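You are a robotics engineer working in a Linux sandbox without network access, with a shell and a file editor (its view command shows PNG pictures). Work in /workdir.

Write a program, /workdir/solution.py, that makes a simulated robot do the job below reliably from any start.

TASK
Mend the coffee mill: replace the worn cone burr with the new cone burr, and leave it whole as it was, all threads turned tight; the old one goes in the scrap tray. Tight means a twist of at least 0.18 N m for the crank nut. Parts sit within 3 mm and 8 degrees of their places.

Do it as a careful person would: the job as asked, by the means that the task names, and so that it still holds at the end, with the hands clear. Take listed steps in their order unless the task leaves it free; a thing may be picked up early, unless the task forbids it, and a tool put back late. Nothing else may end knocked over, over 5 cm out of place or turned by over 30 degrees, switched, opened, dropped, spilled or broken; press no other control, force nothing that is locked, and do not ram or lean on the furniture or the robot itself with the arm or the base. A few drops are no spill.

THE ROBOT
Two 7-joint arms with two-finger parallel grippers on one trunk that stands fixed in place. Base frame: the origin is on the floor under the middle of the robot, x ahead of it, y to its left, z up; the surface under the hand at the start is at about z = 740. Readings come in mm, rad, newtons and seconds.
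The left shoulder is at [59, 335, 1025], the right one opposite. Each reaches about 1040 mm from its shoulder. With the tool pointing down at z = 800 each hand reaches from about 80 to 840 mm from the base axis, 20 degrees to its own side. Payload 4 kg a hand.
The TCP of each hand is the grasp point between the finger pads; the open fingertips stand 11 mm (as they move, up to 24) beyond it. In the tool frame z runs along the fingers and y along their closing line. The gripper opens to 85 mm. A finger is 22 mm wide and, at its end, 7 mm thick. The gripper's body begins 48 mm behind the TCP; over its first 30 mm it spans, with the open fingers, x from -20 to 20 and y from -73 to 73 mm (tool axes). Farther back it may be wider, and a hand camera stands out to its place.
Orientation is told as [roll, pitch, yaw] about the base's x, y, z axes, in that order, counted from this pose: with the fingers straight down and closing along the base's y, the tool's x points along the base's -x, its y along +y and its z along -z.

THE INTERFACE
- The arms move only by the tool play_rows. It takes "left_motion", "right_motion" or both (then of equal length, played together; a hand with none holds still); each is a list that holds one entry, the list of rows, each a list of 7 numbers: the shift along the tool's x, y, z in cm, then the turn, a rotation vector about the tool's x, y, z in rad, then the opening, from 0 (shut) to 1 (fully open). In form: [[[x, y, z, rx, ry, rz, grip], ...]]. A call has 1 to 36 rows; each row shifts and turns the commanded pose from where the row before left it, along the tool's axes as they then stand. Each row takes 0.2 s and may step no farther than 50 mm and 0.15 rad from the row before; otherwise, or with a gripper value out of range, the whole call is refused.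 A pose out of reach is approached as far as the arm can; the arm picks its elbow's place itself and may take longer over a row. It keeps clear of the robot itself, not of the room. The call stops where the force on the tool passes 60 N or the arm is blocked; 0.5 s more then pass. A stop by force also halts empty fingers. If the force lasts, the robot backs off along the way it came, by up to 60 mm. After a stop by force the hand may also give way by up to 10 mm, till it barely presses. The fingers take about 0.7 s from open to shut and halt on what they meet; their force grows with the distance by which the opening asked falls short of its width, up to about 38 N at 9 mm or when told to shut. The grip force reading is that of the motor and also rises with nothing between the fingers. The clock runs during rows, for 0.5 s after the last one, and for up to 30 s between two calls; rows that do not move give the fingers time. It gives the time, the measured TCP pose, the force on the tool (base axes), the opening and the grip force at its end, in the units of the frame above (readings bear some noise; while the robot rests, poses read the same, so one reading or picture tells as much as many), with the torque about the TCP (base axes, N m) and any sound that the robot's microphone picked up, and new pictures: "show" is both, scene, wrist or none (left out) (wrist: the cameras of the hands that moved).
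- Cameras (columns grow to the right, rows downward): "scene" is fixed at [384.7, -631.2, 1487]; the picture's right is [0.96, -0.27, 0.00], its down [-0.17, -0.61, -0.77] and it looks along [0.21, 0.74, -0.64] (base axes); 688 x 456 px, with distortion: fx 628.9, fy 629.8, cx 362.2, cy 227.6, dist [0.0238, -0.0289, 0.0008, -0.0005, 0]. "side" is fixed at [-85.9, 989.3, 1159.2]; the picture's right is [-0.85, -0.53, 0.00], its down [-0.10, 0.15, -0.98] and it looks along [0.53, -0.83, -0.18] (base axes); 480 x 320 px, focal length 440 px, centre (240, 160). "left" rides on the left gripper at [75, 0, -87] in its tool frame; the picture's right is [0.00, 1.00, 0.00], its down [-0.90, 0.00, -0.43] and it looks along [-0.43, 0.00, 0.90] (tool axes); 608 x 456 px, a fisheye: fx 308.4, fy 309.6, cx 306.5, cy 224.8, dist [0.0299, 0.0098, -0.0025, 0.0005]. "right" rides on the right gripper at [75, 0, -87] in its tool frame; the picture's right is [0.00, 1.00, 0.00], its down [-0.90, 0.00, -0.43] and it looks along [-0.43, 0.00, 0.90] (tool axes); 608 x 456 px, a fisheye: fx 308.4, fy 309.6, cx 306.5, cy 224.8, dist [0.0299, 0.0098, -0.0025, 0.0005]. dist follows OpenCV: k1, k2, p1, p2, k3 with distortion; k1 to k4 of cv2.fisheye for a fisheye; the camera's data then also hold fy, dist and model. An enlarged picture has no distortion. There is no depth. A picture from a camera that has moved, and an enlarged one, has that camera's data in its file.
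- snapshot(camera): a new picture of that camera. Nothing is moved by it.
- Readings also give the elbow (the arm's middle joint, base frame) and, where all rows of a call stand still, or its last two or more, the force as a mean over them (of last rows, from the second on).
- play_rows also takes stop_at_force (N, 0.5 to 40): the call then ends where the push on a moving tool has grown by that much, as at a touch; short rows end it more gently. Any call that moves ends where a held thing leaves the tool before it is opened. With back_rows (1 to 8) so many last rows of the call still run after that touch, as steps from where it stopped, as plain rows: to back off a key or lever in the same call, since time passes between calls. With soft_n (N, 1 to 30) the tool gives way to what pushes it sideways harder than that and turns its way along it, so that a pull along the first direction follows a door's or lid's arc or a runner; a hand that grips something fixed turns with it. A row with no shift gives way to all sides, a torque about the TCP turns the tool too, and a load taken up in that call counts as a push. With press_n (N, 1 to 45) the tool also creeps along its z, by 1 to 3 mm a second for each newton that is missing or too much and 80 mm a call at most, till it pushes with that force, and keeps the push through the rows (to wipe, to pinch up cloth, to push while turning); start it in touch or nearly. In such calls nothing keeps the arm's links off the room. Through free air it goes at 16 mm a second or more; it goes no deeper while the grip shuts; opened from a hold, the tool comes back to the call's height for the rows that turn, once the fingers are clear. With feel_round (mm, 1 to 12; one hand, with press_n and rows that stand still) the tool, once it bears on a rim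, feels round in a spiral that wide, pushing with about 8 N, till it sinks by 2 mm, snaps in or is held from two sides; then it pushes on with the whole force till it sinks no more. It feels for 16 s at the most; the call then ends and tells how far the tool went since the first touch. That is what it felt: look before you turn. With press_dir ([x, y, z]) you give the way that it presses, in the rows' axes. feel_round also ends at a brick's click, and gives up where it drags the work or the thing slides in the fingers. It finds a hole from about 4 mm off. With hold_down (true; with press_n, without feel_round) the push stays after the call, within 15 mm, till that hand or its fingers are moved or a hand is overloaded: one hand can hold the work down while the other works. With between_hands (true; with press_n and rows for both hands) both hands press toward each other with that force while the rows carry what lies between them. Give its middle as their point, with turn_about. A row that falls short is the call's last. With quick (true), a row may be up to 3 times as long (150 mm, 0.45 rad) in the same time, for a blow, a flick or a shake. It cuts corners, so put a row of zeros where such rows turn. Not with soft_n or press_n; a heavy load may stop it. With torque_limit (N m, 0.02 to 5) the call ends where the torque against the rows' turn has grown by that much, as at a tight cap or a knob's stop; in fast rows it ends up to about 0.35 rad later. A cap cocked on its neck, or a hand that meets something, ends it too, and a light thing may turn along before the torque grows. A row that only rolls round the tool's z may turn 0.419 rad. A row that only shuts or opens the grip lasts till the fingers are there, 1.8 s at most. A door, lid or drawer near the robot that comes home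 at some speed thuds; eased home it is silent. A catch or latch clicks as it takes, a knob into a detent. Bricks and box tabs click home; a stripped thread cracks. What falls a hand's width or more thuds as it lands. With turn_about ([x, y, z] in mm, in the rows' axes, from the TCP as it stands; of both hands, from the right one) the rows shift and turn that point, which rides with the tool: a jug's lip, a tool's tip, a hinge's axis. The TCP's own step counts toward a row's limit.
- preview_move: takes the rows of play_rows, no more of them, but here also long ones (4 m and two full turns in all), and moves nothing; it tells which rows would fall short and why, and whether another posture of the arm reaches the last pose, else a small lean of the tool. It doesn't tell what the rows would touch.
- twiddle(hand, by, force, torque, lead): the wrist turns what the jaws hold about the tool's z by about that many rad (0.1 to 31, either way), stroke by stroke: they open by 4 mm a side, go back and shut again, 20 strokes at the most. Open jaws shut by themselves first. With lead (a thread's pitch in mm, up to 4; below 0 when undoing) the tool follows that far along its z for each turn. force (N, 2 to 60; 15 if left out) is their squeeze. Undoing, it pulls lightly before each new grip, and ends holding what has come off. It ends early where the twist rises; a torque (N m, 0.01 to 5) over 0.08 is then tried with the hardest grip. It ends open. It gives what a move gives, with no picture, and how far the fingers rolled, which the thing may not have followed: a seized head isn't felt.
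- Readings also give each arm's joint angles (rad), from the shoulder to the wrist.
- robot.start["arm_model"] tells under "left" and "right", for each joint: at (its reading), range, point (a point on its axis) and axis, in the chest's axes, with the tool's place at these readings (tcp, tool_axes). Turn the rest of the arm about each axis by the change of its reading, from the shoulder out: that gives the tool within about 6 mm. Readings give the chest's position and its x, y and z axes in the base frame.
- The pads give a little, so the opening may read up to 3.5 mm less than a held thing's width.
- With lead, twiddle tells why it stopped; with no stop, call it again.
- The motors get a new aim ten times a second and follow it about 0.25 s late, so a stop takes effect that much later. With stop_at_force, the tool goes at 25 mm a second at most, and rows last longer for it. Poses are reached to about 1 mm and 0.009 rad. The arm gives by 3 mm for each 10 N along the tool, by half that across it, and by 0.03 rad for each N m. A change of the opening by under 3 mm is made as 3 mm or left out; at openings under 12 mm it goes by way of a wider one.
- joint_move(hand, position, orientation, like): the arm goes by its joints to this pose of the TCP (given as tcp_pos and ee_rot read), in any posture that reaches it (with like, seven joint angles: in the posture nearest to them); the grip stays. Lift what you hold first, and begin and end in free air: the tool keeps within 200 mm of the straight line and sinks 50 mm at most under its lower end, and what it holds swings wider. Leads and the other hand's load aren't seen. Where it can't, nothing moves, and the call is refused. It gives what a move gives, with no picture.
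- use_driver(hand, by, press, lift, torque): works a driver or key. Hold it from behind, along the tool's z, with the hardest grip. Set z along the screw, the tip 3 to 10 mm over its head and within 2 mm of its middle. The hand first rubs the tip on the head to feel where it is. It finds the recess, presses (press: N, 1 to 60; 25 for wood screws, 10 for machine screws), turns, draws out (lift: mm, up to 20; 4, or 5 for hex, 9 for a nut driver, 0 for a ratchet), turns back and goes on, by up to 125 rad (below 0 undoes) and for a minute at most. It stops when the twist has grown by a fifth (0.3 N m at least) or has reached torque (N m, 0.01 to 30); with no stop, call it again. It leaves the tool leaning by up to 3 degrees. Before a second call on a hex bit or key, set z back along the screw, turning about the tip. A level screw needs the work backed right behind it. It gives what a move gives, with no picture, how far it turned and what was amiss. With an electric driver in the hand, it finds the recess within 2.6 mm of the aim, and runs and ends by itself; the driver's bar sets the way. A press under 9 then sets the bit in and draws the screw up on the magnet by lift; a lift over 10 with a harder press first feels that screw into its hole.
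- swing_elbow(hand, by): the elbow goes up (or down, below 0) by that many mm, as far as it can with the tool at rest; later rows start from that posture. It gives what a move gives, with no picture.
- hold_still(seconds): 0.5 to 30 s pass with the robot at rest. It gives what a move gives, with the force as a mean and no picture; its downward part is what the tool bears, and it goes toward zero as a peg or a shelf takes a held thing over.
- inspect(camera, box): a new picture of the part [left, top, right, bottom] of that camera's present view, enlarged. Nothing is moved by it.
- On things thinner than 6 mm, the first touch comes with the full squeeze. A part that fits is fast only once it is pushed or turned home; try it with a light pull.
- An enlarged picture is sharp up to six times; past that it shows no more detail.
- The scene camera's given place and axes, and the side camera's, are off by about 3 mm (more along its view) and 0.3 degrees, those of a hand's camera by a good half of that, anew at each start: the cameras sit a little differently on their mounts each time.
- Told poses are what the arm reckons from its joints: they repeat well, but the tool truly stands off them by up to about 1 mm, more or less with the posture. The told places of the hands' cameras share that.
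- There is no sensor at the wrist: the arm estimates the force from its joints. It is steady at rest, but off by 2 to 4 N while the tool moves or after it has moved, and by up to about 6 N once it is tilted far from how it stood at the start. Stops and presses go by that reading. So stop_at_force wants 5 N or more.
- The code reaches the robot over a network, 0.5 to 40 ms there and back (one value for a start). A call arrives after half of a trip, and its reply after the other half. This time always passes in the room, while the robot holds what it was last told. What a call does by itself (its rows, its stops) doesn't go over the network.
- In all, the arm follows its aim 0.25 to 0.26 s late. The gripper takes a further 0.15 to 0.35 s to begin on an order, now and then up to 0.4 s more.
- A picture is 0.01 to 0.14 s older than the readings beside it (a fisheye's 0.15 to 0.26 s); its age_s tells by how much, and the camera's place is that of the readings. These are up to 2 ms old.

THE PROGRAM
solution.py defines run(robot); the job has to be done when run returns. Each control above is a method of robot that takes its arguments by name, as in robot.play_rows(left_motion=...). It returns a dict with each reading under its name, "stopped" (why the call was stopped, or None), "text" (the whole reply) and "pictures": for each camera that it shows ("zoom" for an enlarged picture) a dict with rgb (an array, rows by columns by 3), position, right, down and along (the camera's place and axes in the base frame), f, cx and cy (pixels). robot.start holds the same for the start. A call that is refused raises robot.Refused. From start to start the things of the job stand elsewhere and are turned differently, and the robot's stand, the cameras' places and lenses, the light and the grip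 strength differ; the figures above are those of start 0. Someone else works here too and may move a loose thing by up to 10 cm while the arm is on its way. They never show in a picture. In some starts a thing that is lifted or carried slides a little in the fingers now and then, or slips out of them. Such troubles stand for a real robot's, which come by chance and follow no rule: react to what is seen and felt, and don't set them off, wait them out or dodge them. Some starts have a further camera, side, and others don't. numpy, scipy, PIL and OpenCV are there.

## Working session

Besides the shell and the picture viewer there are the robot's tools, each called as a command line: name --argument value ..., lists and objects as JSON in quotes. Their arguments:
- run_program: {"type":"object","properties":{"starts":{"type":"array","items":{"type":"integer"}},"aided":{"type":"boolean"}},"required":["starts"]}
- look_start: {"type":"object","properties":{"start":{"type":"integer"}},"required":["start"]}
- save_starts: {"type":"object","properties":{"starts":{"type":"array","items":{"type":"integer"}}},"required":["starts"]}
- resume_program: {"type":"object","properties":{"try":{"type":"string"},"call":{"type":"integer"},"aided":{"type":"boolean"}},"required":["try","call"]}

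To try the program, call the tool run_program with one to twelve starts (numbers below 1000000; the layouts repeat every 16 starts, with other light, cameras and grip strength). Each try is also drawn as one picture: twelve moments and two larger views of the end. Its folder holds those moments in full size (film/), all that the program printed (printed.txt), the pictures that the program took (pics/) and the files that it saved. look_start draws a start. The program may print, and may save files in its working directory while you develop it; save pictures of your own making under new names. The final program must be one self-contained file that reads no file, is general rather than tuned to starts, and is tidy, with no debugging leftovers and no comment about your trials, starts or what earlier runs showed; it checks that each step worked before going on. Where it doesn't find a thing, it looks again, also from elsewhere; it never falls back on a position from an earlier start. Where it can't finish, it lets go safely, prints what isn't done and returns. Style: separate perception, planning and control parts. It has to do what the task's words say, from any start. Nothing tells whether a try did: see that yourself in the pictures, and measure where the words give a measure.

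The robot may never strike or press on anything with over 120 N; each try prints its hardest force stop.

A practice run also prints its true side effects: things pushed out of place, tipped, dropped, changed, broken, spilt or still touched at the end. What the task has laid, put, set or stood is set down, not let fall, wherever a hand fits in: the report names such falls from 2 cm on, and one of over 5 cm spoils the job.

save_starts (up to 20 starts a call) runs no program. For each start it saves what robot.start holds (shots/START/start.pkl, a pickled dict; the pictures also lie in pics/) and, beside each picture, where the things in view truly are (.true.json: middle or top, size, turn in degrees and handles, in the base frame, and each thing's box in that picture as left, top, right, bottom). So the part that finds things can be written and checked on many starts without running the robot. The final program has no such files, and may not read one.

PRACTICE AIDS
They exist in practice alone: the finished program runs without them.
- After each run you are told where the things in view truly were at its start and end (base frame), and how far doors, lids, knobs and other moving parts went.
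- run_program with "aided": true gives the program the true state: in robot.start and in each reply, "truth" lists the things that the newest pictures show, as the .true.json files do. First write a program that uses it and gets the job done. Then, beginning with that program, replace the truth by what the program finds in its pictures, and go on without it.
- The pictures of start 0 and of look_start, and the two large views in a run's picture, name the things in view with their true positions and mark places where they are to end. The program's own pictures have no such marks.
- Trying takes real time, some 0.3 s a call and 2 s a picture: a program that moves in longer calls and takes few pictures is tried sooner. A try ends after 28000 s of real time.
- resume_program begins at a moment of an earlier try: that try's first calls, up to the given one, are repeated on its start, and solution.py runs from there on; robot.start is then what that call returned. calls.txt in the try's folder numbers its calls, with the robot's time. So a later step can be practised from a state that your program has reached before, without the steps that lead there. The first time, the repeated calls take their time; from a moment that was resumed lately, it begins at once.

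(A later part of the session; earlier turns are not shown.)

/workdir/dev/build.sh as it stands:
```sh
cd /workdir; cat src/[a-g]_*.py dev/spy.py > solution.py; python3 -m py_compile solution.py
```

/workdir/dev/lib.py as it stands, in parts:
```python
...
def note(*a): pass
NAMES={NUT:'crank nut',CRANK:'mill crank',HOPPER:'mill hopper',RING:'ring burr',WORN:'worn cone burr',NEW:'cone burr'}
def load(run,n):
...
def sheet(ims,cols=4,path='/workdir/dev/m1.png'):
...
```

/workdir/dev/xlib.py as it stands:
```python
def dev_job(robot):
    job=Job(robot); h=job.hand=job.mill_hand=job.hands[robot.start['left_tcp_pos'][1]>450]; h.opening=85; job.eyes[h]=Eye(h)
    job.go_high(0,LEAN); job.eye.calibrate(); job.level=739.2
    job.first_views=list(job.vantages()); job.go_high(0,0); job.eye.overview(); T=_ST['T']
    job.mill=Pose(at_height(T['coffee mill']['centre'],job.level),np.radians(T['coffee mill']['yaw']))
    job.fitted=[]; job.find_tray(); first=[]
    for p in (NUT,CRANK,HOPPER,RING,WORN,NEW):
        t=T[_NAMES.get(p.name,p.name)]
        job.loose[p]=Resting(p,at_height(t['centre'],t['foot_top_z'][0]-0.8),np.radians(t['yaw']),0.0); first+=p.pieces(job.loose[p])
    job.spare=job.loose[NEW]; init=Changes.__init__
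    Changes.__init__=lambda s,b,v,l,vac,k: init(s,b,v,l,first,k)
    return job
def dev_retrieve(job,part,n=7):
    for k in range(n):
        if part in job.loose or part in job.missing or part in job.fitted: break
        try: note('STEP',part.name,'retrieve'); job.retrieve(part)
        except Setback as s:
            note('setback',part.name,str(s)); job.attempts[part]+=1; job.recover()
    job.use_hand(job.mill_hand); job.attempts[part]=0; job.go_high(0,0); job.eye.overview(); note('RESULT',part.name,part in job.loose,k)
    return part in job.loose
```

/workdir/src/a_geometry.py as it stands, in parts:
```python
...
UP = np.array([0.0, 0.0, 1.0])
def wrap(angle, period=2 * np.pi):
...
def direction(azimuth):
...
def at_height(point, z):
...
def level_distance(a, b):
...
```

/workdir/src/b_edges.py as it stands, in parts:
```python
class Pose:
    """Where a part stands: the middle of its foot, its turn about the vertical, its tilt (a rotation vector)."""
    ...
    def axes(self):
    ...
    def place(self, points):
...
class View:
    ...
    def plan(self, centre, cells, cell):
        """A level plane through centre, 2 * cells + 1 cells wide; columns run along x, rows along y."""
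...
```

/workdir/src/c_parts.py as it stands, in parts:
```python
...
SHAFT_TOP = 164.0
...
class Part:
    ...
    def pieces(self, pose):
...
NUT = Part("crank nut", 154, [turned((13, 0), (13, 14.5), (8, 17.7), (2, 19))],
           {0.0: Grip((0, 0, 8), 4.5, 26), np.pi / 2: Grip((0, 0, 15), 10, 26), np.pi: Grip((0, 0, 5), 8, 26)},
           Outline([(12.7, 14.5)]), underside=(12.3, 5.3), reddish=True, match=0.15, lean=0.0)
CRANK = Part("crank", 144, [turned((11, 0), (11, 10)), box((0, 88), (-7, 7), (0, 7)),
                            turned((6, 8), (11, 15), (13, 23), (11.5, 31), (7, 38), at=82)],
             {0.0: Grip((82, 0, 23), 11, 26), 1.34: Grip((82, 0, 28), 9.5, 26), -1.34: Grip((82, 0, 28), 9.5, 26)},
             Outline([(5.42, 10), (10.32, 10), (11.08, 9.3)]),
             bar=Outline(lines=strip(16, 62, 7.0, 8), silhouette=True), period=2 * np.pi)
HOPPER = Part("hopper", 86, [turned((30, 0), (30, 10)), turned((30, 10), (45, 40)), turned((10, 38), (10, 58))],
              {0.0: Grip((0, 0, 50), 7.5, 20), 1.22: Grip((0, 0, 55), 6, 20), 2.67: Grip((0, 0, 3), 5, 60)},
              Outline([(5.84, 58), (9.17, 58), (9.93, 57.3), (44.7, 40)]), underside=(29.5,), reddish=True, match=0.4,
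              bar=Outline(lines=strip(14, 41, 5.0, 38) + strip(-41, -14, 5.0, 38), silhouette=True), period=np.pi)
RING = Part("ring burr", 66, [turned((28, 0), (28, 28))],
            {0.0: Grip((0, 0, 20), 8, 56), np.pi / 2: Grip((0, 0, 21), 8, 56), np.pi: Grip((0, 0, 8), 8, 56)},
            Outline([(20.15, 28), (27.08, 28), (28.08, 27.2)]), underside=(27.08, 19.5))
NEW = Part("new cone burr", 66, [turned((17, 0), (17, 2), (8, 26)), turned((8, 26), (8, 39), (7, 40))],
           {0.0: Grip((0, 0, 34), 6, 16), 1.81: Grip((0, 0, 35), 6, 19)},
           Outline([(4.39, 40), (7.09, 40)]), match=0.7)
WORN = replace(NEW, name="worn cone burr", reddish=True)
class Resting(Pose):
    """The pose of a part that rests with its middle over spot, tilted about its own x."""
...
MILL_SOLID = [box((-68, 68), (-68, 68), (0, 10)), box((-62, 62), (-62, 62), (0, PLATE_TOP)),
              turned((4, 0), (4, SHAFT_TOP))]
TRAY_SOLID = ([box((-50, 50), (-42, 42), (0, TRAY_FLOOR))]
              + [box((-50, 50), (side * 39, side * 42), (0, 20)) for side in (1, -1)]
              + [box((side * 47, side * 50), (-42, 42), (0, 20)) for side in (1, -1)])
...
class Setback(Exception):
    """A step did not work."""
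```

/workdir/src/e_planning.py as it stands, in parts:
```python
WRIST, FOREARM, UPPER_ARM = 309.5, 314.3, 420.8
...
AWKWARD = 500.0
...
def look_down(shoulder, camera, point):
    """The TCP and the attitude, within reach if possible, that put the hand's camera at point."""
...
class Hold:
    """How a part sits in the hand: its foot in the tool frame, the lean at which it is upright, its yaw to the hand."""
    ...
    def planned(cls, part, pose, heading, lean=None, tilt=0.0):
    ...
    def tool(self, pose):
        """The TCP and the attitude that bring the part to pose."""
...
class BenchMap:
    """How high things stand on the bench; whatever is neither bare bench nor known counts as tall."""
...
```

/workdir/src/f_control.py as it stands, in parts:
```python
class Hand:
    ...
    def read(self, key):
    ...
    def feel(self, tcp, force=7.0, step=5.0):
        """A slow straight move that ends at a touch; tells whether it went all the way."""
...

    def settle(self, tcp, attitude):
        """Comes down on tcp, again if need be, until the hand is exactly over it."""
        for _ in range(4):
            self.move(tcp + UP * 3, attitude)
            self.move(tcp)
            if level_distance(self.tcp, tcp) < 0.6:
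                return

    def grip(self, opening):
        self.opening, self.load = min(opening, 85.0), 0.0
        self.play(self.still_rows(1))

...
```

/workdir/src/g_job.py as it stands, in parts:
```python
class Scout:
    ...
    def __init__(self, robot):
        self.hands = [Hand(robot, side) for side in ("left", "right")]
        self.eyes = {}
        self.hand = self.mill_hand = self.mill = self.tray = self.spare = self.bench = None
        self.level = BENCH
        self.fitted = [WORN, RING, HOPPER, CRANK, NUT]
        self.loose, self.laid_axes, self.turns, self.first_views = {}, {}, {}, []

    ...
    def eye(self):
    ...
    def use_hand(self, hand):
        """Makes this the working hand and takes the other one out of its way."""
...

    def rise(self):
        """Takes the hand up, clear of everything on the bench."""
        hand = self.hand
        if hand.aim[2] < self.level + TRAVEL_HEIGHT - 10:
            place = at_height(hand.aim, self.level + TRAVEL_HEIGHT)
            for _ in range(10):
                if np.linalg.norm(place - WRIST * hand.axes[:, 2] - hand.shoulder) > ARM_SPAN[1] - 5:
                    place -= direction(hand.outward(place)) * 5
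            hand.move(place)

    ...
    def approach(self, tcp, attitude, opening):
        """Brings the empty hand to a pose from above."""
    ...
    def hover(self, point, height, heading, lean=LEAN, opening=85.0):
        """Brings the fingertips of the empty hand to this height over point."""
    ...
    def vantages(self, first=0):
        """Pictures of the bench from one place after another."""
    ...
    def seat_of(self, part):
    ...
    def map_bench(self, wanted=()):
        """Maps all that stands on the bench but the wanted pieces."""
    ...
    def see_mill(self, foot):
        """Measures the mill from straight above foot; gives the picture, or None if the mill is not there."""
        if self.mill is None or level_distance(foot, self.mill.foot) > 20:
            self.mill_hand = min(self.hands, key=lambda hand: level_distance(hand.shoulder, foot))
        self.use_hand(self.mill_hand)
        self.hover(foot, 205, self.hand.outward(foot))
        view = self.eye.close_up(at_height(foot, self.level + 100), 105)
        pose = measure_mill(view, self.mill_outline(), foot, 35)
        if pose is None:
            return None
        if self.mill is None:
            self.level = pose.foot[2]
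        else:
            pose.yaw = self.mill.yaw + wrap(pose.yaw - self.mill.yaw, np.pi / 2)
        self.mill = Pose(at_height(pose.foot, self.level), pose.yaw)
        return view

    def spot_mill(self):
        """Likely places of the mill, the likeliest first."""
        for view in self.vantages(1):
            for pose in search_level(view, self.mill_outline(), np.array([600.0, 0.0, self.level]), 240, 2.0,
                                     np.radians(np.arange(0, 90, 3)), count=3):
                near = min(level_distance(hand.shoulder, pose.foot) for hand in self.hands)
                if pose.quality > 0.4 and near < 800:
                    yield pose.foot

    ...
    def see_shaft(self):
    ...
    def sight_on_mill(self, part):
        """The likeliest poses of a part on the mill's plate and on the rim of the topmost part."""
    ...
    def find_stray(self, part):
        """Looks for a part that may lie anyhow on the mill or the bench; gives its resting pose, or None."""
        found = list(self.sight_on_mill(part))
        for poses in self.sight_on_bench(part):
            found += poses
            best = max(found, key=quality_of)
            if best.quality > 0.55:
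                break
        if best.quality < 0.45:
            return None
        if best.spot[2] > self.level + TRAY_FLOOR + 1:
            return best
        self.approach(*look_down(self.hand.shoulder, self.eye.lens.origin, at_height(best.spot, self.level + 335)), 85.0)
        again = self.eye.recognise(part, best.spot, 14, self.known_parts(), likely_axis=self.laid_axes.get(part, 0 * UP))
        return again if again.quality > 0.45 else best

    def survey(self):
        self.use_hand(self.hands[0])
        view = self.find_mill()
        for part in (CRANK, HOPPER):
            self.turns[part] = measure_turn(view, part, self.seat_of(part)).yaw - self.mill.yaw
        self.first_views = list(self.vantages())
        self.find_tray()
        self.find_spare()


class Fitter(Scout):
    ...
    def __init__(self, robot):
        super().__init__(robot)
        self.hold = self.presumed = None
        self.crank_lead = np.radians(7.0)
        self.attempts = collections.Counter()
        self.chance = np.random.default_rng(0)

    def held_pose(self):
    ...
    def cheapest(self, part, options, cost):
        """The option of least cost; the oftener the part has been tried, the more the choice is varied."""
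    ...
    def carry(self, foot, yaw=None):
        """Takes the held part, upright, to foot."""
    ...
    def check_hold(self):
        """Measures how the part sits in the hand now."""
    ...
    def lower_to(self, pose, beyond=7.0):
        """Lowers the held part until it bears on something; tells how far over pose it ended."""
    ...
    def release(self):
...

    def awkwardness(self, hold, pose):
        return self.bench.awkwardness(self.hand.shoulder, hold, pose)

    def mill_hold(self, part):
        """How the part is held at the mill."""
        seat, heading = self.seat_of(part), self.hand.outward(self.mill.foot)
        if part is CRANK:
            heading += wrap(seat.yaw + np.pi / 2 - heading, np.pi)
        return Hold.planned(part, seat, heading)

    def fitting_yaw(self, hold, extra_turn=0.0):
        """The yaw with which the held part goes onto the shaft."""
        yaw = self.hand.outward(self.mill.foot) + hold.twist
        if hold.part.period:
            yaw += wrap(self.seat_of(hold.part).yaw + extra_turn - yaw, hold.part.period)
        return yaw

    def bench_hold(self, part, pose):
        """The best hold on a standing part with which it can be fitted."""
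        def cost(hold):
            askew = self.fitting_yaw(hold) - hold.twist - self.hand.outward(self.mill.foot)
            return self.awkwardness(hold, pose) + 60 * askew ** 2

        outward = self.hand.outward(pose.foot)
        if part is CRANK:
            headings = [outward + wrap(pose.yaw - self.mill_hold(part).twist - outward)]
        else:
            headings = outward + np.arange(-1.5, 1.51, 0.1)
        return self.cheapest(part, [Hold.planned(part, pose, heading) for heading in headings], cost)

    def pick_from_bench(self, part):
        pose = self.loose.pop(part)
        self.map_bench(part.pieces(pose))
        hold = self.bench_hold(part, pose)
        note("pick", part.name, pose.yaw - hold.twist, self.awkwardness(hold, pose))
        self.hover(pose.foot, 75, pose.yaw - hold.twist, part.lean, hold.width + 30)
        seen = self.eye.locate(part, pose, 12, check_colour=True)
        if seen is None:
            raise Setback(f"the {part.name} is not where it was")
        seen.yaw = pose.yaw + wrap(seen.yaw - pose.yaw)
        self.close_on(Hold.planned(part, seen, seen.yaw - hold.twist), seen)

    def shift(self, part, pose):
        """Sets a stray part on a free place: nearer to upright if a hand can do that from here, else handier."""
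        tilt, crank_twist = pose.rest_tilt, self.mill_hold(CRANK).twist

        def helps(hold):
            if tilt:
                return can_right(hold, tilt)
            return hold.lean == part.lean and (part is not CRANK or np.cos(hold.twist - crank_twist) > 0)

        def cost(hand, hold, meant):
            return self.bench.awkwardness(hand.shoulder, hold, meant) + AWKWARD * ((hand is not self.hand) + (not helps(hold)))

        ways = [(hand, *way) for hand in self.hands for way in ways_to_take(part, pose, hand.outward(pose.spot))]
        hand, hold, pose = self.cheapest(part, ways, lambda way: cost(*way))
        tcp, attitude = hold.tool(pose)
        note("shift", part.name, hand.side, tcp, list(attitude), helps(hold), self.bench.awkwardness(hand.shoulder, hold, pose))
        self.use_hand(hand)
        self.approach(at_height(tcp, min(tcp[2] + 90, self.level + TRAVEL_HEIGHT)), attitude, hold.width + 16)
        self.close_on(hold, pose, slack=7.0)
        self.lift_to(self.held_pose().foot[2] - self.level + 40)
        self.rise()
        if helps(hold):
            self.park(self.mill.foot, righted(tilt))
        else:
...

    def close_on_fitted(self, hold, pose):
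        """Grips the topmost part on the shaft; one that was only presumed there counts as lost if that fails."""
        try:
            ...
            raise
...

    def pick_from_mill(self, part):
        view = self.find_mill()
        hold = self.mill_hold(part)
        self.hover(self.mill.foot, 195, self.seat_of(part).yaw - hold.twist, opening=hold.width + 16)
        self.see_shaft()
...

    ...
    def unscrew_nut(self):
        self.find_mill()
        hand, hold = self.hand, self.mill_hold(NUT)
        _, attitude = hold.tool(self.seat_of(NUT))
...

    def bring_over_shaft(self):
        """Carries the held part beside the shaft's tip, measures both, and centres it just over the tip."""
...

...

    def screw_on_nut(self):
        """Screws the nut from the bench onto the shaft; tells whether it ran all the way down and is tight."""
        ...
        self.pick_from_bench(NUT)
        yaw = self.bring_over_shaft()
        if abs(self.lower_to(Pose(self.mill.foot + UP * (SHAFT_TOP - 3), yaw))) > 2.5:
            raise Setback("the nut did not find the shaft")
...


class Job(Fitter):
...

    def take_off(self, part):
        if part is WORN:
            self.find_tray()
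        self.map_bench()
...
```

```bash
cd /workdir; cat > dev/ed.py <<'E'
def sub(f,a,b):
    import glob
    f=glob.glob(f'/workdir/src/{f}_*.py')[0]
    s=open(f).read(); assert s.count(a)==1,(f,a,s.count(a)); open(f,'w').write(s.replace(a,b))
def cut(f,a,b,new=''):
    """replace from the start of a up to (not including) b"""
    import glob
    f=glob.glob(f'/workdir/src/{f}_*.py')[0]
    s=open(f).read(); assert s.count(a)==1,(f,a,s.count(a)); i=s.index(a); j=s.index(b,i+1) if b else len(s); open(f,'w').write(s[:i]+new+s[j:])
E
cd dev; python3 - <<'E'
from ed import *
cut('f','    def settle(','    def grip(')
cut('g','    def bring_over_shaft(','    def screw_on_nut(','''    def centre_on(self, pose):
        """Comes down to pose, again if need be, until the held part is exactly there; gives the pose to aim at."""
        aim = Pose(pose.foot, pose.yaw)
        for _ in range(5):
            self.carry(aim.foot + UP * 3, aim.yaw)
            self.carry(aim.foot, aim.yaw)
            miss = at_height(self.held_pose().foot - pose.foot, 0.0)
            note("centre", self.hold.part.name, miss)
            if np.linalg.norm(miss) < 0.35:
                break
            aim.foot -= 0.6 * miss
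        return aim

    def bring_over_shaft(self):
        """Carries the held part beside the shaft's tip, measures both, and centres it just over the tip."""
        hold, part = self.hold, self.hold.part
        extra_turn = self.crank_lead if part is CRANK else 0.0
        yaw = self.fitting_yaw(hold, extra_turn)
        back = direction(yaw - hold.twist) * (28 if part is CRANK else 1.4 * part.radius + 12)
        high = self.level + SHAFT_TOP + (24 if part in (CRANK, NUT) else 12)
        self.carry(at_height(self.held_pose().foot, high))
        self.carry(at_height(self.mill.foot - back, high), yaw)
        self.see_shaft()
        self.check_hold()
        scatter = at_height(self.chance.normal(0, 0.25 * min(self.attempts[part], 3), 2), 0.0)
        return self.centre_on(Pose(self.mill.foot + scatter + UP * (SHAFT_TOP + 3), self.fitting_yaw(hold, extra_turn)))

    def work_down(self, seat):
        """Lowers the held part to seat, trying a little to each side where it catches; tells how far over it ended."""
        gap = self.lower_to(seat)
        for azimuth in np.arange(4) * np.pi / 2:
            if gap > 2.5:
                beside = seat.foot + direction(azimuth) * 1.2
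                self.carry(beside + UP * (gap + 2), seat.yaw)
                gap = self.lower_to(Pose(beside, seat.yaw))
        return gap

    def slide_on(self, part):
        """Lowers a part from the bench down the shaft to its seat."""
        self.pick_from_bench(part)
        seat = self.bring_over_shaft()
        seat.foot[2] = self.level + part.seat
        if part is CRANK:
            self.lower_to(seat, 0.5)
            self.check_hold()
            gap = self.held_pose().foot[2] - seat.foot[2]
        else:
            gap = self.work_down(seat)
        if abs(gap) > 2.5:
            raise Setback(f"the {part.name} did not go down to its seat")
        self.release()
        self.fitted.append(part)
        self.hand.feel(at_height(self.hand.aim, self.level + 215))

''')
sub('g','''        yaw = self.bring_over_shaft()
        if abs(self.lower_to(Pose(self.mill.foot + UP * (SHAFT_TOP - 3), yaw))) > 2.5:''','''        mouth = self.bring_over_shaft()
        mouth.foot[2] = self.level + SHAFT_TOP - 3
        if abs(self.work_down(mouth)) > 2.5:''')
sub('g','np.radians(7.0)\n        self.attempts','np.radians(2.0)\n        self.attempts')
# hand per part
sub('g','''        self.hand = self.mill_hand = self.mill''','''        self.hand = self.first_hand = self.mill''')
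sub('g','''    def rise(self):''','''    def nearest_hand(self, point):
        return min(self.hands, key=lambda hand: level_distance(hand.shoulder, point))

    def rise(self):''')
sub('g','''        if self.mill is None or level_distance(foot, self.mill.foot) > 20:
            self.mill_hand = min(self.hands, key=lambda hand: level_distance(hand.shoulder, foot))
        self.use_hand(self.mill_hand)
''','''        if self.mill is None or level_distance(foot, self.hand.shoulder) > 760:
            self.use_hand(self.nearest_hand(foot))
''')
sub('g','''                near = min(level_distance(hand.shoulder, pose.foot) for hand in self.hands)
                if pose.quality > 0.4 and near < 800:''','''                if pose.quality > 0.4 and level_distance(self.nearest_hand(pose.foot).shoulder, pose.foot) < 800:''')
sub('g','''        found = list(self.sight_on_mill(part))
''','''        self.use_hand(self.first_hand)
        found = list(self.sight_on_mill(part))
''')
sub('g','''        self.approach(*look_down(self.hand.shoulder, self.eye.lens.origin, at_height(best.spot, self.level + 335)), 85.0)
''','''        self.approach(*look_down(self.hand.shoulder, self.eye.lens.origin, at_height(best.spot, self.level + 335)), 85.0)
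''')
sub('g','''        self.first_views = list(self.vantages())
''','''        self.first_hand, self.first_views = self.hand, list(self.vantages())
''')
cut('g','    def awkwardness(self, hold, pose):','    def pick_from_bench(','''    def awkwardness(self, hold, pose):
        return self.bench.awkwardness(self.hand.shoulder, hold, pose)

    def mill_hold(self, hand, part):
        """How this hand holds the part at the mill."""
        seat, heading = self.seat_of(part), hand.outward(self.mill.foot)
        if part is CRANK:
            heading += wrap(seat.yaw + np.pi / 2 - heading, np.pi)
        return Hold.planned(part, seat, heading)

    def hand_for(self, part):
        """The hand whose arm has to stretch less to hold the part at the mill."""
        def span(hand):
            tcp, attitude = self.mill_hold(hand, part).tool(self.seat_of(part))
            return np.linalg.norm(tcp - WRIST * attitude.axes[:, 2] - hand.shoulder) - 3 * (hand is self.first_hand)

        return min(self.hands, key=span)

    def fitting_yaw(self, hold, extra_turn=0.0):
        """The yaw with which the held part goes onto the shaft."""
        yaw = self.hand.outward(self.mill.foot) + hold.twist
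        if hold.part.period:
            yaw += wrap(self.seat_of(hold.part).yaw + extra_turn - yaw, hold.part.period)
        return yaw

    def bench_hold(self, part, pose):
        """The best hold on a standing part with which it can be fitted."""
        def cost(hold):
            askew = self.fitting_yaw(hold) - hold.twist - self.hand.outward(self.mill.foot)
            return self.awkwardness(hold, pose) + 60 * askew ** 2

        outward = self.hand.outward(pose.foot)
        if part is CRANK:
            headings = [outward + wrap(pose.yaw - self.mill_hold(self.hand, part).twist - outward)]
        else:
            headings = outward + np.arange(-1.5, 1.51, 0.1)
        return self.cheapest(part, [Hold.planned(part, pose, heading) for heading in headings], cost)

''')
sub('g','''        pose = self.loose.pop(part)
        self.map_bench(part.pieces(pose))
        hold = self.bench_hold''','''        self.use_hand(self.hand_for(part))
        pose = self.loose.pop(part)
        self.map_bench(part.pieces(pose))
        hold = self.bench_hold''')
sub('g','self.mill_hold(CRANK).twist','self.mill_hold(self.hand_for(CRANK), CRANK).twist')
sub('g','''        self.use_hand(self.mill_hand)

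    def close_on_fitted''','''
    def close_on_fitted''')
sub('g','''        hold = self.mill_hold(part)
        self.hover(self.mill.foot, 195''','''        hold = self.mill_hold(self.hand, part)
        self.hover(self.mill.foot, 195''')
sub('g','hand, hold = self.hand, self.mill_hold(NUT)','hand, hold = self.hand, self.mill_hold(self.hand, NUT)')
sub('g','''    def take_off(self, part):
''','''    def take_off(self, part):
        self.use_hand(self.hand_for(part))
''')
sub('g','''        self.map_bench(part.pieces(pose))
        if standing and''','''        self.use_hand(self.hand_for(part))
        self.map_bench(part.pieces(pose))
        if standing and''')
E
cd ..; sed -i 's/job.hand=job.mill_hand=/job.hand=job.first_hand=/; s/job.use_hand(job.mill_hand)/job.use_hand(job.first_hand)/' dev/xlib.py; sh dev/build.sh; grep -n mill_hand src/*
```

```text
(no output)
```

```bash
cd /workdir; for r in runs/03[12]_start{1,6,8,9,10,15}; do [ -f $r/log.txt ] && echo ${r#runs/} $(grep -E " (pick|parking) " $r/log.txt | sed -E 's/ burr//; s/crank nut/nut/; s/new cone/new/; s/ *<T.*//' | awk '{printf "%s-%s:%d ", substr($3,1,2),$4,$NF}'); done; cat > dev/t3.py <<'E'
from lib import *
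import sys
run,n=sys.argv[1],int(sys.argv[2]); v,T=load(run,n)
def rest(p):
    t=T.get(NAMES[p]); return p.pieces(Resting(p,at_height(t['centre'],t['foot_top_z'][0]),np.radians(t['yaw']),0.0)) if t else []
m=T['coffee mill']; mill=Pose(at_height(m['centre'],740),np.radians(m['yaw'])); t=T['scrap tray']; tray=Pose(at_height(t.get('centre',t.get('top')),740),np.radians(t['yaw']))
obs=[mill.place(p) for p in MILL_SOLID]+[tray.place(p) for p in TRAY_SOLID]+sum((rest(p) for p in (NUT,HOPPER,RING,NEW,WORN)),[])
b=BenchMap(v,740,obs,rest(CRANK))
a=np.uint8(v.plan(b.centre,260,2.0)); tops=cv2.resize(b.tops,a.shape[:2],interpolation=0)
c=a.copy(); c[tops>0]=c[tops>0]//2+np.uint8([0,0,127])
sheet([np.rot90(a)[:,::-1][:,::-1][::1].copy(),np.rot90(c).copy()])
E
cd dev; python3 t3.py 031_start1 249
```

```text
031_start1 pa-nut:197 pa-crank:275 pa-hopper:336 pa-ring:334 pi-new:0 pi-ring:0 pi-hopper:19 pi-crank:1199 pa-crank:342 pa-crank:162
032_start1 pa-nut:201 pa-crank:274 pa-hopper:360 pa-ring:334 pi-new:0 pi-ring:0 pi-hopper:19 pi-crank:684 pa-crank:303 pi-crank:39 pi-crank:99 pi-nut:0
031_start6 pa-nut:164 pa-crank:248 pa-hopper:285 pa-ring:248 pi-new:0 pi-ring:4 pi-hopper:1 pi-crank:3 pi-nut:1
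032_start8 pa-nut:167 pa-crank:267 pa-hopper:281 pa-ring:309 pi-new:0 pi-ring:0 pi-hopper:30 pi-crank:0 pi-nut:0
032_start9 pa-nut:156 pa-crank:207 pa-hopper:254 pa-ring:309 pi-new:44 pi-ring:1 pi-hopper:0 pi-crank:0 pi-nut:1
032_start10 pa-nut:174 pa-crank:262 pa-hopper:292 pa-ring:282 pi-new:0 pi-ring:0 pi-hopper:0 pi-crank:0 pi-nut:1
032_start15 pa-nut:173 pa-crank:333 pa-hopper:389 pa-ring:280 pi-new:0 pi-ring:0 pa-ring:160 pi-ring:4 pi-hopper:19 pi-crank:472 pi-nut:0
```

View /workdir/dev/m1.png

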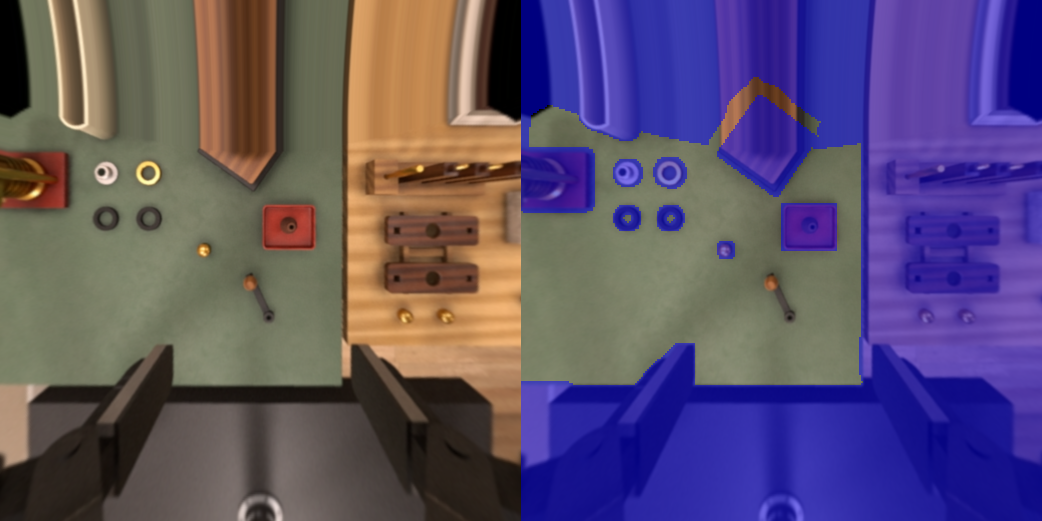

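```bash
cd /workdir/dev; python3 - <<'E'
from ed import *
sub('g','> 760:','> 850:')
sub('g','''        self.hover(pose.foot, 75,''','''        if self.awkwardness(hold, pose) > 4 * AWKWARD:
            raise Setback(f"the {part.name} cannot be taken where it stands")
        self.hover(pose.foot, 75,''')
E
cd ..; sh dev/build.sh
```

```text
(no output)
```

run_program --starts '[5,11,12,13,14,2]' --aided true

```text
start 5: the program crashed; ended at 906 s after 378 calls; force stops 0; side effects: cm nut is still touched; picture: runs/033_start5/film.png
truly, at the start (base frame, mm): coffee mill middle [669.0, 15.0, 822.0], turned -52.0 degrees; cone burr middle [520.0, -127.0, 760.0], turned 49.0 degrees; ring burr middle [669.0, 15.0, 820.0], turned -52.0 degrees; mill hopper middle [669.0, 15.0, 855.0], turned -52.0 degrees; mill crank middle [695.0, -18.0, 903.0], turned -52.0 degrees; crank nut middle [669.0, 15.0, 903.0], turned -52.0 degrees; worn cone burr middle [669.0, 15.0, 826.0], turned -52.0 degrees; scrap tray top [496.0, -8.0, 744.0], turned 1.0 degrees; valve needle middle [611.0, 231.0, 798.0], turned -90.0 degrees; upper post middle [611.0, 278.0, 811.0], turned -90.0 degrees; upper post middle [611.0, 324.0, 811.0], turned -90.0 degrees; lower post middle [611.0, 370.0, 818.0], turned -90.0 degrees; tower shelf middle [511.0, 324.0, 760.0], turned -90.0 degrees; tower shelf middle [421.0, 324.0, 760.0], turned -90.0 degrees; shelf rest middle [466.0, 324.0, 747.0], turned -90.0 degrees; lower post middle [611.0, 416.0, 818.0], turned -90.0 degrees
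truly, at the end (base frame, mm): coffee mill middle [669.0, 15.0, 822.0], turned -52.0 degrees; cone burr middle [669.0, 15.0, 826.0], turned 68.0 degrees; ring burr middle [669.0, 15.0, 820.0], turned -40.0 degrees; mill hopper middle [669.0, 15.0, 855.0], turned -49.0 degrees; mill crank middle [695.0, -19.0, 898.0], turned -52.0 degrees; crank nut middle [669.0, 15.0, 911.0], turned -42.0 degrees; worn cone burr middle [500.0, -7.0, 764.0], turned -61.0 degrees; scrap tray top [496.0, -8.0, 744.0], turned 0.0 degrees; mill leaflet middle [879.0, -68.0, 873.0], turned -90.0 degrees; scrap tray middle [496.0, -8.0, 750.0], turned 0.0 degrees; valve needle middle [611.0, 231.0, 798.0], turned -90.0 degrees; piston middle [716.0, -221.0, 804.0], turned -90.0 degrees; upper post middle [611.0, 278.0, 811.0], turned -90.0 degrees; spacer ring middle [621.0, -221.0, 744.0], turned -90.0 degrees; piston seal middle [531.0, -221.0, 744.0], turned -90.0 degrees; peg board middle [611.0, 324.0, 757.0], turned -90.0 degrees
Traceback (most recent call last):
  File "solution.py", line 1495, in mend
    step(part)
    ~~~~^^^^^^
  File "solution.py", line 1403, in put_on
    elif not self.screw_on_nut():
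             ~~~~~~~~~~~~~~~~~^^
  File "solution.py", line 1347, in screw_on_nut
    raise Setback("the nut fell off the shaft")
<run_path>.Setback: the nut fell off the shaft

During handling of the above exception, another exception occurred:

Traceback (most recent call last):
  File "solution.py", line 1563, in run
    try: _run(_Spy(robot))
         ~~~~^^^^^^^^^^^^^
  File "solution.py", line 1511, in run
    job.mend()
    ~~~~~~~~^^
  File "solution.py", line 1499, in mend
    self.recover()
    ~~~~~~~~~~~~^^
  File "solution.py", line 1457, in recover
    self.put_aside()
    ~~~~~~~~~~~~~~^^
  File "solution.py", line 1441, in put_aside
    tilt = np.sin(hold.twist) * round(hold.lean - hand.attitude.lean, 1)
                  ^^^^^^^^^^
AttributeError: 'NoneType' object has no attribute 'twist'

start 11: the program ran to its end; ended at 4435 s after 2867 calls; force stops 0; side effects: none; picture: runs/033_start11/film.png
truly, at the start (base frame, mm): coffee mill middle [703.0, -85.0, 822.0], turned -103.0 degrees; cone burr middle [567.0, 59.0, 760.0], turned -5.0 degrees; ring burr middle [703.0, -85.0, 820.0], turned -103.0 degrees; mill hopper middle [703.0, -85.0, 855.0], turned -103.0 degrees; mill crank middle [693.0, -126.0, 903.0], turned -103.0 degrees; crank nut middle [703.0, -85.0, 903.0], turned -103.0 degrees; worn cone burr middle [703.0, -85.0, 826.0], turned -103.0 degrees; scrap tray top [528.0, -76.0, 744.0], turned -69.0 degrees; piston seal middle [581.0, -306.0, 744.0], turned -90.0 degrees; piston seal middle [581.0, -221.0, 744.0], turned -90.0 degrees; piston collar middle [671.0, -306.0, 748.0], turned -90.0 degrees; scrap tray middle [528.0, -76.0, 750.0], turned -69.0 degrees; spacer ring middle [671.0, -221.0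, 744.0], turned -90.0 degrees; spare group head middle [656.0, -486.0, 819.0], turned -90.0 degrees; dome nut middle [391.0, 284.0, 749.0], turned -90.0 degrees; cylinder liner middle [766.0, -311.0, 772.0], turned -90.0 degrees
truly, at the end (base frame, mm): coffee mill middle [703.0, -85.0, 822.0], turned -103.0 degrees; cone burr middle [703.0, -85.0, 826.0], turned -21.0 degrees; ring burr middle [479.0, -336.0, 754.0], turned -158.0 degrees; mill hopper middle [386.0, 56.0, 769.0], turned -78.0 degrees; mill crank middle [471.0, -258.0, 759.0], turned -45.0 degrees; crank nut middle [493.0, 32.0, 749.0], turned -90.0 degrees; worn cone burr middle [529.0, -73.0, 764.0], turned -94.0 degrees; scrap tray top [528.0, -76.0, 744.0], turned -69.0 degrees; scrap tray middle [528.0, -76.0, 750.0], turned -69.0 degrees; valve needle middle [656.0, 222.0, 798.0], turned -100.0 degrees; piston seal middle [581.0, -221.0, 744.0], turned -90.0 degrees; upper post middle [659.0, 270.0, 811.0], turned -89.0 degrees; spare group head middle [656.0, -486.0, 819.0], turned -90.0 degrees; spacer ring middle [671.0, -221.0, 744.0], turned -90.0 degrees; dome nut middle [391.0, 284.0, 749.0], turned -90.0 degrees; tower shelf middle [471.0, 324.0, 760.0], turned -90.0 degrees
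Not done: the ring burr is not fitted properly; the hopper is not fitted properly; the crank is not fitted properly; the crank nut is not fitted properly

start 12: the program ran to its end; ended at 794 s after 325 calls; force stops 0; side effects: none; picture: runs/033_start12/film.png
truly, at the start (base frame, mm): coffee mill middle [685.0, -74.0, 822.0], turned -81.0 degrees; cone burr middle [575.0, 76.0, 760.0], turned 50.0 degrees; ring burr middle [685.0, -74.0, 820.0], turned -81.0 degrees; mill hopper middle [685.0, -74.0, 855.0], turned -81.0 degrees; mill crank middle [692.0, -116.0, 903.0], turned -81.0 degrees; crank nut middle [685.0, -74.0, 903.0], turned -81.0 degrees; worn cone burr middle [685.0, -74.0, 826.0], turned -81.0 degrees; scrap tray top [525.0, -121.0, 744.0], turned -79.0 degrees; piston seal middle [581.0, -306.0, 744.0], turned -90.0 degrees; valve needle middle [661.0, 231.0, 798.0], turned -90.0 degrees; dome nut middle [391.0, 284.0, 749.0], turned -90.0 degrees; piston seal middle [581.0, -221.0, 744.0], turned -90.0 degrees; tower shelf middle [471.0, 324.0, 760.0], turned -90.0 degrees; upper post middle [661.0, 278.0, 811.0], turned -90.0 degrees; scrap tray middle [525.0, -121.0, 750.0], turned -79.0 degrees; shelf rest middle [516.0, 324.0, 747.0], turned -90.0 degrees
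truly, at the end (base frame, mm): coffee mill middle [685.0, -74.0, 822.0], turned -81.0 degrees; cone burr middle [685.0, -74.0, 826.0], turned 0.0 degrees; ring burr middle [685.0, -74.0, 820.0], turned -79.0 degrees; mill hopper middle [686.0, -74.0, 855.0], turned -81.0 degrees; mill crank middle [692.0, -117.0, 898.0], turned -80.0 degrees; crank nut middle [555.0, -3.0, 749.0], turned -71.0 degrees; worn cone burr middle [529.0, -119.0, 764.0], turned -86.0 degrees; scrap tray top [525.0, -121.0, 744.0], turned -79.0 degrees; scrap tray middle [525.0, -121.0, 750.0], turned -79.0 degrees; valve needle middle [661.0, 231.0, 798.0], turned -90.0 degrees; piston seal middle [581.0, -221.0, 744.0], turned -90.0 degrees; lower post middle [661.0, 416.0, 818.0], turned -90.0 degrees; dome nut middle [391.0, 364.0, 749.0], turned -90.0 degrees; tower base middle [586.0, 584.0, 761.0], turned -90.0 degrees; tower shelf middle [471.0, 324.0, 760.0], turned -90.0 degrees; lower post middle [661.0, 370.0, 818.0], turned -90.0 degrees
Gave up: a pose was not reached
Not done: the crank nut is not fitted properly

start 13: the program ran to its end; ended at 992 s after 338 calls; force stops 0; side effects: none; picture: runs/033_start13/film.png
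truly, at the start (base frame, mm): coffee mill middle [671.0, 53.0, 822.0], turned -99.0 degrees; cone burr middle [517.0, -96.0, 760.0], turned 55.0 degrees; ring burr middle [671.0, 53.0, 820.0], turned -99.0 degrees; mill hopper middle [671.0, 53.0, 855.0], turned -99.0 degrees; mill crank middle [664.0, 12.0, 903.0], turned -99.0 degrees; crank nut middle [671.0, 53.0, 903.0], turned -99.0 degrees; worn cone burr middle [671.0, 53.0, 826.0], turned -99.0 degrees; scrap tray top [484.0, -2.0, 744.0], turned -83.0 degrees; valve needle middle [611.0, 231.0, 798.0], turned -90.0 degrees; scrap tray middle [484.0, -2.0, 750.0], turned -83.0 degrees; tower shelf middle [421.0, 324.0, 760.0], turned -90.0 degrees; upper post middle [611.0, 278.0, 811.0], turned -90.0 degrees; piston seal middle [531.0, -221.0, 744.0], turned -90.0 degrees; dome nut middle [341.0, 284.0, 749.0], turned -90.0 degrees; tower shelf middle [511.0, 324.0, 760.0], turned -90.0 degrees; upper post middle [611.0, 324.0, 811.0], turned -90.0 degrees
truly, at the end (base frame, mm): coffee mill middle [671.0, 53.0, 822.0], turned -99.0 degrees; cone burr middle [671.0, 53.0, 826.0], turned 89.0 degrees; ring burr middle [671.0, 53.0, 820.0], turned -102.0 degrees; mill hopper middle [672.0, 53.0, 855.0], turned -99.0 degrees; mill crank middle [662.0, 12.0, 903.0], turned -103.0 degrees; crank nut middle [671.0, 53.0, 903.0], turned -121.0 degrees; worn cone burr middle [489.0, -1.0, 764.0], turned -109.0 degrees; scrap tray top [484.0, -2.0, 744.0], turned -83.0 degrees; scrap tray middle [484.0, -2.0, 750.0], turned -83.0 degrees; valve needle middle [611.0, 231.0, 798.0], turned -90.0 degrees; piston seal middle [531.0, -221.0, 744.0], turned -90.0 degrees; spare group head middle [606.0, -486.0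, 819.0], turned -90.0 degrees; upper post middle [611.0, 278.0, 811.0], turned -90.0 degrees; spacer ring middle [621.0, -221.0, 744.0], turned -90.0 degrees; piston middle [716.0, -221.0, 804.0], turned -90.0 degrees; upper post middle [611.0, 324.0, 811.0], turned -90.0 degrees
The mill is mended.

start 14: the program ran to its end; ended at 945 s after 300 calls; force stops 0; side effects: none; picture: runs/033_start14/film.png
truly, at the start (base frame, mm): coffee mill middle [660.0, -12.0, 822.0], turned -88.0 degrees; cone burr middle [620.0, 139.0, 760.0], turned -170.0 degrees; ring burr middle [660.0, -12.0, 820.0], turned -88.0 degrees; mill hopper middle [660.0, -12.0, 855.0], turned -88.0 degrees; mill crank middle [662.0, -54.0, 903.0], turned -88.0 degrees; crank nut middle [660.0, -12.0, 903.0], turned -88.0 degrees; worn cone burr middle [660.0, -12.0, 826.0], turned -88.0 degrees; scrap tray top [502.0, -5.0, 744.0], turned -40.0 degrees; valve needle middle [611.0, 281.0, 798.0], turned -90.0 degrees; upper post middle [611.0, 328.0, 811.0], turned -90.0 degrees; piston seal middle [531.0, -171.0, 744.0], turned -90.0 degrees; tower shelf middle [421.0, 374.0, 760.0], turned -90.0 degrees; dome nut middle [341.0, 334.0, 749.0], turned -90.0 degrees; piston seal middle [531.0, -256.0, 744.0], turned -90.0 degrees; tower shelf middle [511.0, 374.0, 760.0], turned -90.0 degrees; scrap tray middle [502.0, -5.0, 750.0], turned -40.0 degrees
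truly, at the end (base frame, mm): coffee mill middle [660.0, -12.0, 822.0], turned -88.0 degrees; cone burr middle [660.0, -12.0, 826.0], turned -176.0 degrees; ring burr middle [661.0, -11.0, 820.0], turned -89.0 degrees; mill hopper middle [660.0, -11.0, 855.0], turned -87.0 degrees; mill crank middle [660.0, -53.0, 903.0], turned -91.0 degrees; crank nut middle [660.0, -12.0, 903.0], turned -112.0 degrees; worn cone burr middle [503.0, -2.0, 764.0], turned -77.0 degrees; scrap tray top [502.0, -5.0, 744.0], turned -40.0 degrees; scrap tray middle [502.0, -5.0, 750.0], turned -40.0 degrees; piston seal middle [531.0, -171.0, 744.0], turned -90.0 degrees; lower post middle [611.0, 466.0, 818.0], turned -90.0 degrees; lower post middle [611.0, 420.0, 818.0], turned -90.0 degrees; spacer ring middle [621.0, -171.0, 744.0], turned -90.0 degrees; tower shelf middle [421.0, 374.0, 760.0], turned -90.0 degrees; dome nut middle [341.0, 414.0, 749.0], turned -90.0 degrees; upper post middle [611.0, 374.0, 811.0], turned -90.0 degrees
The mill is mended.

start 2: the program crashed; ended at 779 s after 299 calls; force stops 0; side effects: cm nut is still touched; picture: runs/033_start2/film.png
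truly, at the start (base frame, mm): coffee mill middle [641.0, 39.0, 822.0], turned -69.0 degrees; cone burr middle [500.0, -150.0, 760.0], turned 129.0 degrees; ring burr middle [641.0, 39.0, 820.0], turned -69.0 degrees; mill hopper middle [641.0, 39.0, 855.0], turned -69.0 degrees; mill crank middle [656.0, 0.0, 903.0], turned -69.0 degrees; crank nut middle [641.0, 39.0, 903.0], turned -69.0 degrees; worn cone burr middle [641.0, 39.0, 826.0], turned -69.0 degrees; scrap tray top [485.0, -6.0, 744.0], turned 98.0 degrees; valve needle middle [611.0, 231.0, 798.0], turned -90.0 degrees; piston seal middle [531.0, -221.0, 744.0], turned -90.0 degrees; upper post middle [611.0, 278.0, 811.0], turned -90.0 degrees; tower shelf middle [421.0, 324.0, 760.0], turned -90.0 degrees; dome nut middle [341.0, 284.0, 749.0], turned -90.0 degrees; scrap tray middle [485.0, -6.0, 750.0], turned 98.0 degrees; piston seal middle [531.0, -306.0, 744.0], turned -90.0 degrees; upper post middle [611.0, 324.0, 811.0], turned -90.0 degrees
truly, at the end (base frame, mm): coffee mill middle [641.0, 39.0, 822.0], turned -69.0 degrees; cone burr middle [641.0, 40.0, 826.0], turned 150.0 degrees; ring burr middle [640.0, 40.0, 820.0], turned -68.0 degrees; mill hopper middle [641.0, 39.0, 855.0], turned -69.0 degrees; mill crank middle [656.0, -1.0, 898.0], turned -69.0 degrees; crank nut middle [641.0, 39.0, 911.0], turned -72.0 degrees; worn cone burr middle [489.0, -4.0, 764.0], turned -80.0 degrees; scrap tray top [485.0, -6.0, 744.0], turned 98.0 degrees; valve needle middle [611.0, 231.0, 798.0], turned -90.0 degrees; scrap tray middle [485.0, -6.0, 750.0], turned 98.0 degrees; upper post middle [611.0, 278.0, 811.0], turned -90.0 degrees; mill leaflet middle [876.0, -72.0, 873.0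], turned -86.0 degrees; piston middle [716.0, -221.0, 804.0], turned -90.0 degrees; upper post middle [611.0, 324.0, 811.0], turned -90.0 degrees; peg board middle [611.0, 324.0, 757.0], turned -90.0 degrees; spacer ring middle [621.0, -221.0, 744.0], turned -90.0 degrees
Traceback (most recent call last):
  File "solution.py", line 1495, in mend
    step(part)
    ~~~~^^^^^^
  File "solution.py", line 1403, in put_on
    elif not self.screw_on_nut():
             ~~~~~~~~~~~~~~~~~^^
  File "solution.py", line 1347, in screw_on_nut
    raise Setback("the nut fell off the shaft")
<run_path>.Setback: the nut fell off the shaft

During handling of the above exception, another exception occurred:

Traceback (most recent call last):
  File "solution.py", line 1563, in run
    try: _run(_Spy(robot))
         ~~~~^^^^^^^^^^^^^
  File "solution.py", line 1511, in run
    job.mend()
    ~~~~~~~~^^
  File "solution.py", line 1499, in mend
    self.recover()
    ~~~~~~~~~~~~^^
  File "solution.py", line 1457, in recover
    self.put_aside()
    ~~~~~~~~~~~~~~^^
  File "solution.py", line 1441, in put_aside
    tilt = np.sin(hold.twist) * round(hold.lean - hand.attitude.lean, 1)
                  ^^^^^^^^^^
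AttributeError: 'NoneType' object has no attribute 'twist'
```

```bash
cd /workdir; python3 dev/ev.py 033 8; tail -9 runs/033_start2/log.txt | cut -c1-260; tail -4 runs/033_start5/log.txt | cut -c1-260
```

```text
== 033_start2 299 779s end  AttributeError: 'NoneType' object has no attribute 'twist'
   94 401s hold crank [-0.21 -0.01 -3.06] -0.11  <T 656 1 z913 y-69 t0>
   299 779s setback crank nut the nut fell off the shaft  <T 615 52 z928 y-72 t0>
== 033_start5 378 906s end  AttributeError: 'NoneType' object has no attribute 'twist'
   91 384s hold crank [0.81 0.00 -4.02] -0.12  <T 694 -18 z913 y-52 t0>
   215 611s setback ring the ring did not go down to its seat  <T 624 39 z916 y-46 t1>
   258 688s setback ring the ring did not go down to its seat  <T 625 39 z916 y-44 t0>
   378 906s setback crank nut the nut fell off the shaft  <T 642 29 z928 y-42 t0>
== 033_start11 2867 4435s end Not done: the ring burr is not fitted properly; the hopper is not fitted properly; the crank is not 
   193 586s setback ring the ring is not between the fingers  <T 531 -412 z740 y-158 t0>
   200 602s STEP ring retrieve  <T 479 -336 z740 y-158 t0>
   231 633s shift ring right [796 -263 778] [0.67 -0.00 0.00] False 23148  <T 479 -336 z740 y-158 t0>
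   232 637s short [796 -263 974] [-62 50 15] right: row 13 (row 13: joint 4 at its end (1 is at the shoulder); short by 26 mm and 0.035 rad) [0.17 1.17 -
   233 637s short [796 -263 974] [-61 48 14] right: row 1 (row 1: joint 4 at its end (1 is at the shoulder); short by 10 mm and 0.017 rad) [0.17 1.18 -0.
   233 637s setback ring a pose was not reached  <T 479 -336 z740 y-158 t0>
   237 642s STEP ring retrieve  <T 479 -336 z740 y-158 t0>
== 033_start12 325 794s end  Not done: the crank nut is not fitted properly
   174 568s setback new cone the new cone is not where it was  <T 576 129 z740 y43 t0>
   180 579s STEP new cone retrieve  <T 576 129 z740 y43 t0>
   310 772s short [480 0.00 1059] [3.20 -3.00 -2.31] right: row 10 (row 10: joint 6, 7 at its end (1 is at the shoulder); short by 5.0 mm and 0.017 rad [
   311 773s blocked [480 0.00 1059] [0.80 -3.20 -1.11]  [0.50 -1.10 -1.00] 
   311 773s setback crank nut a pose was not reached  <T 555 -3 z740 y-71 t0>
   315 778s STEP crank nut retrieve  <T 555 -3 z740 y-71 t0>
   319 784s short [480 0.00 1059] [4.10 -2.10 -3.61] right: row 10 (row 10: joint 6, 7 at its end (1 is at the shoulder); short by 5.0 mm and 0.017 rad [
== 033_start13 338 992s end  The mill is mended.
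   165 517s setback new cone the new cone is not where it was  <T 531 -149 z740 y57 t0>
   171 528s STEP new cone retrieve  <T 531 -149 z740 y57 t0>
== 033_start14 300 945s end  The mill is mended.
289 764s centre crank nut [-0.06 -0.44 0.00]  <T 615 52 z928 y-72 t0>
291 766s centre crank nut [0.49 0.95 0.00]  <T 615 52 z928 y-72 t0>
293 769s centre crank nut [0.20 -0.86 0.00]  <T 615 52 z928 y-72 t0>
295 772s centre crank nut [-0.49 0.68 0.00]  <T 615 52 z928 y-72 t0>
297 774s centre crank nut [0.27 -0.22 0.00]  <T 615 52 z928 y-72 t0>
298 776s lowered crank nut 0.48 [0.30 1.10 1.60]  <T 615 52 z928 y-72 t0>
299 779s twiddle [420.80 -520.60 1120.50] 0.00 fingers rolled: 0.0 / strokes: 0 / stopped: the jaws are shut, and hold nothing 
299 779s setback crank nut the nut fell off the shaft  <T 615 52 z928 y-72 t0>
299 779s end 
377 903s lowered crank nut 1.09 [0.90 -0.50 1.10]  <T 642 29 z928 y-42 t0>
378 906s twiddle [420.10 -519.10 1119.60] 0.00 fingers rolled: 0.0 / strokes: 0 / stopped: the jaws are shut, and hold nothing 
378 906s setback crank nut the nut fell off the shaft  <T 642 29 z928 y-42 t0>
378 906s end 
```

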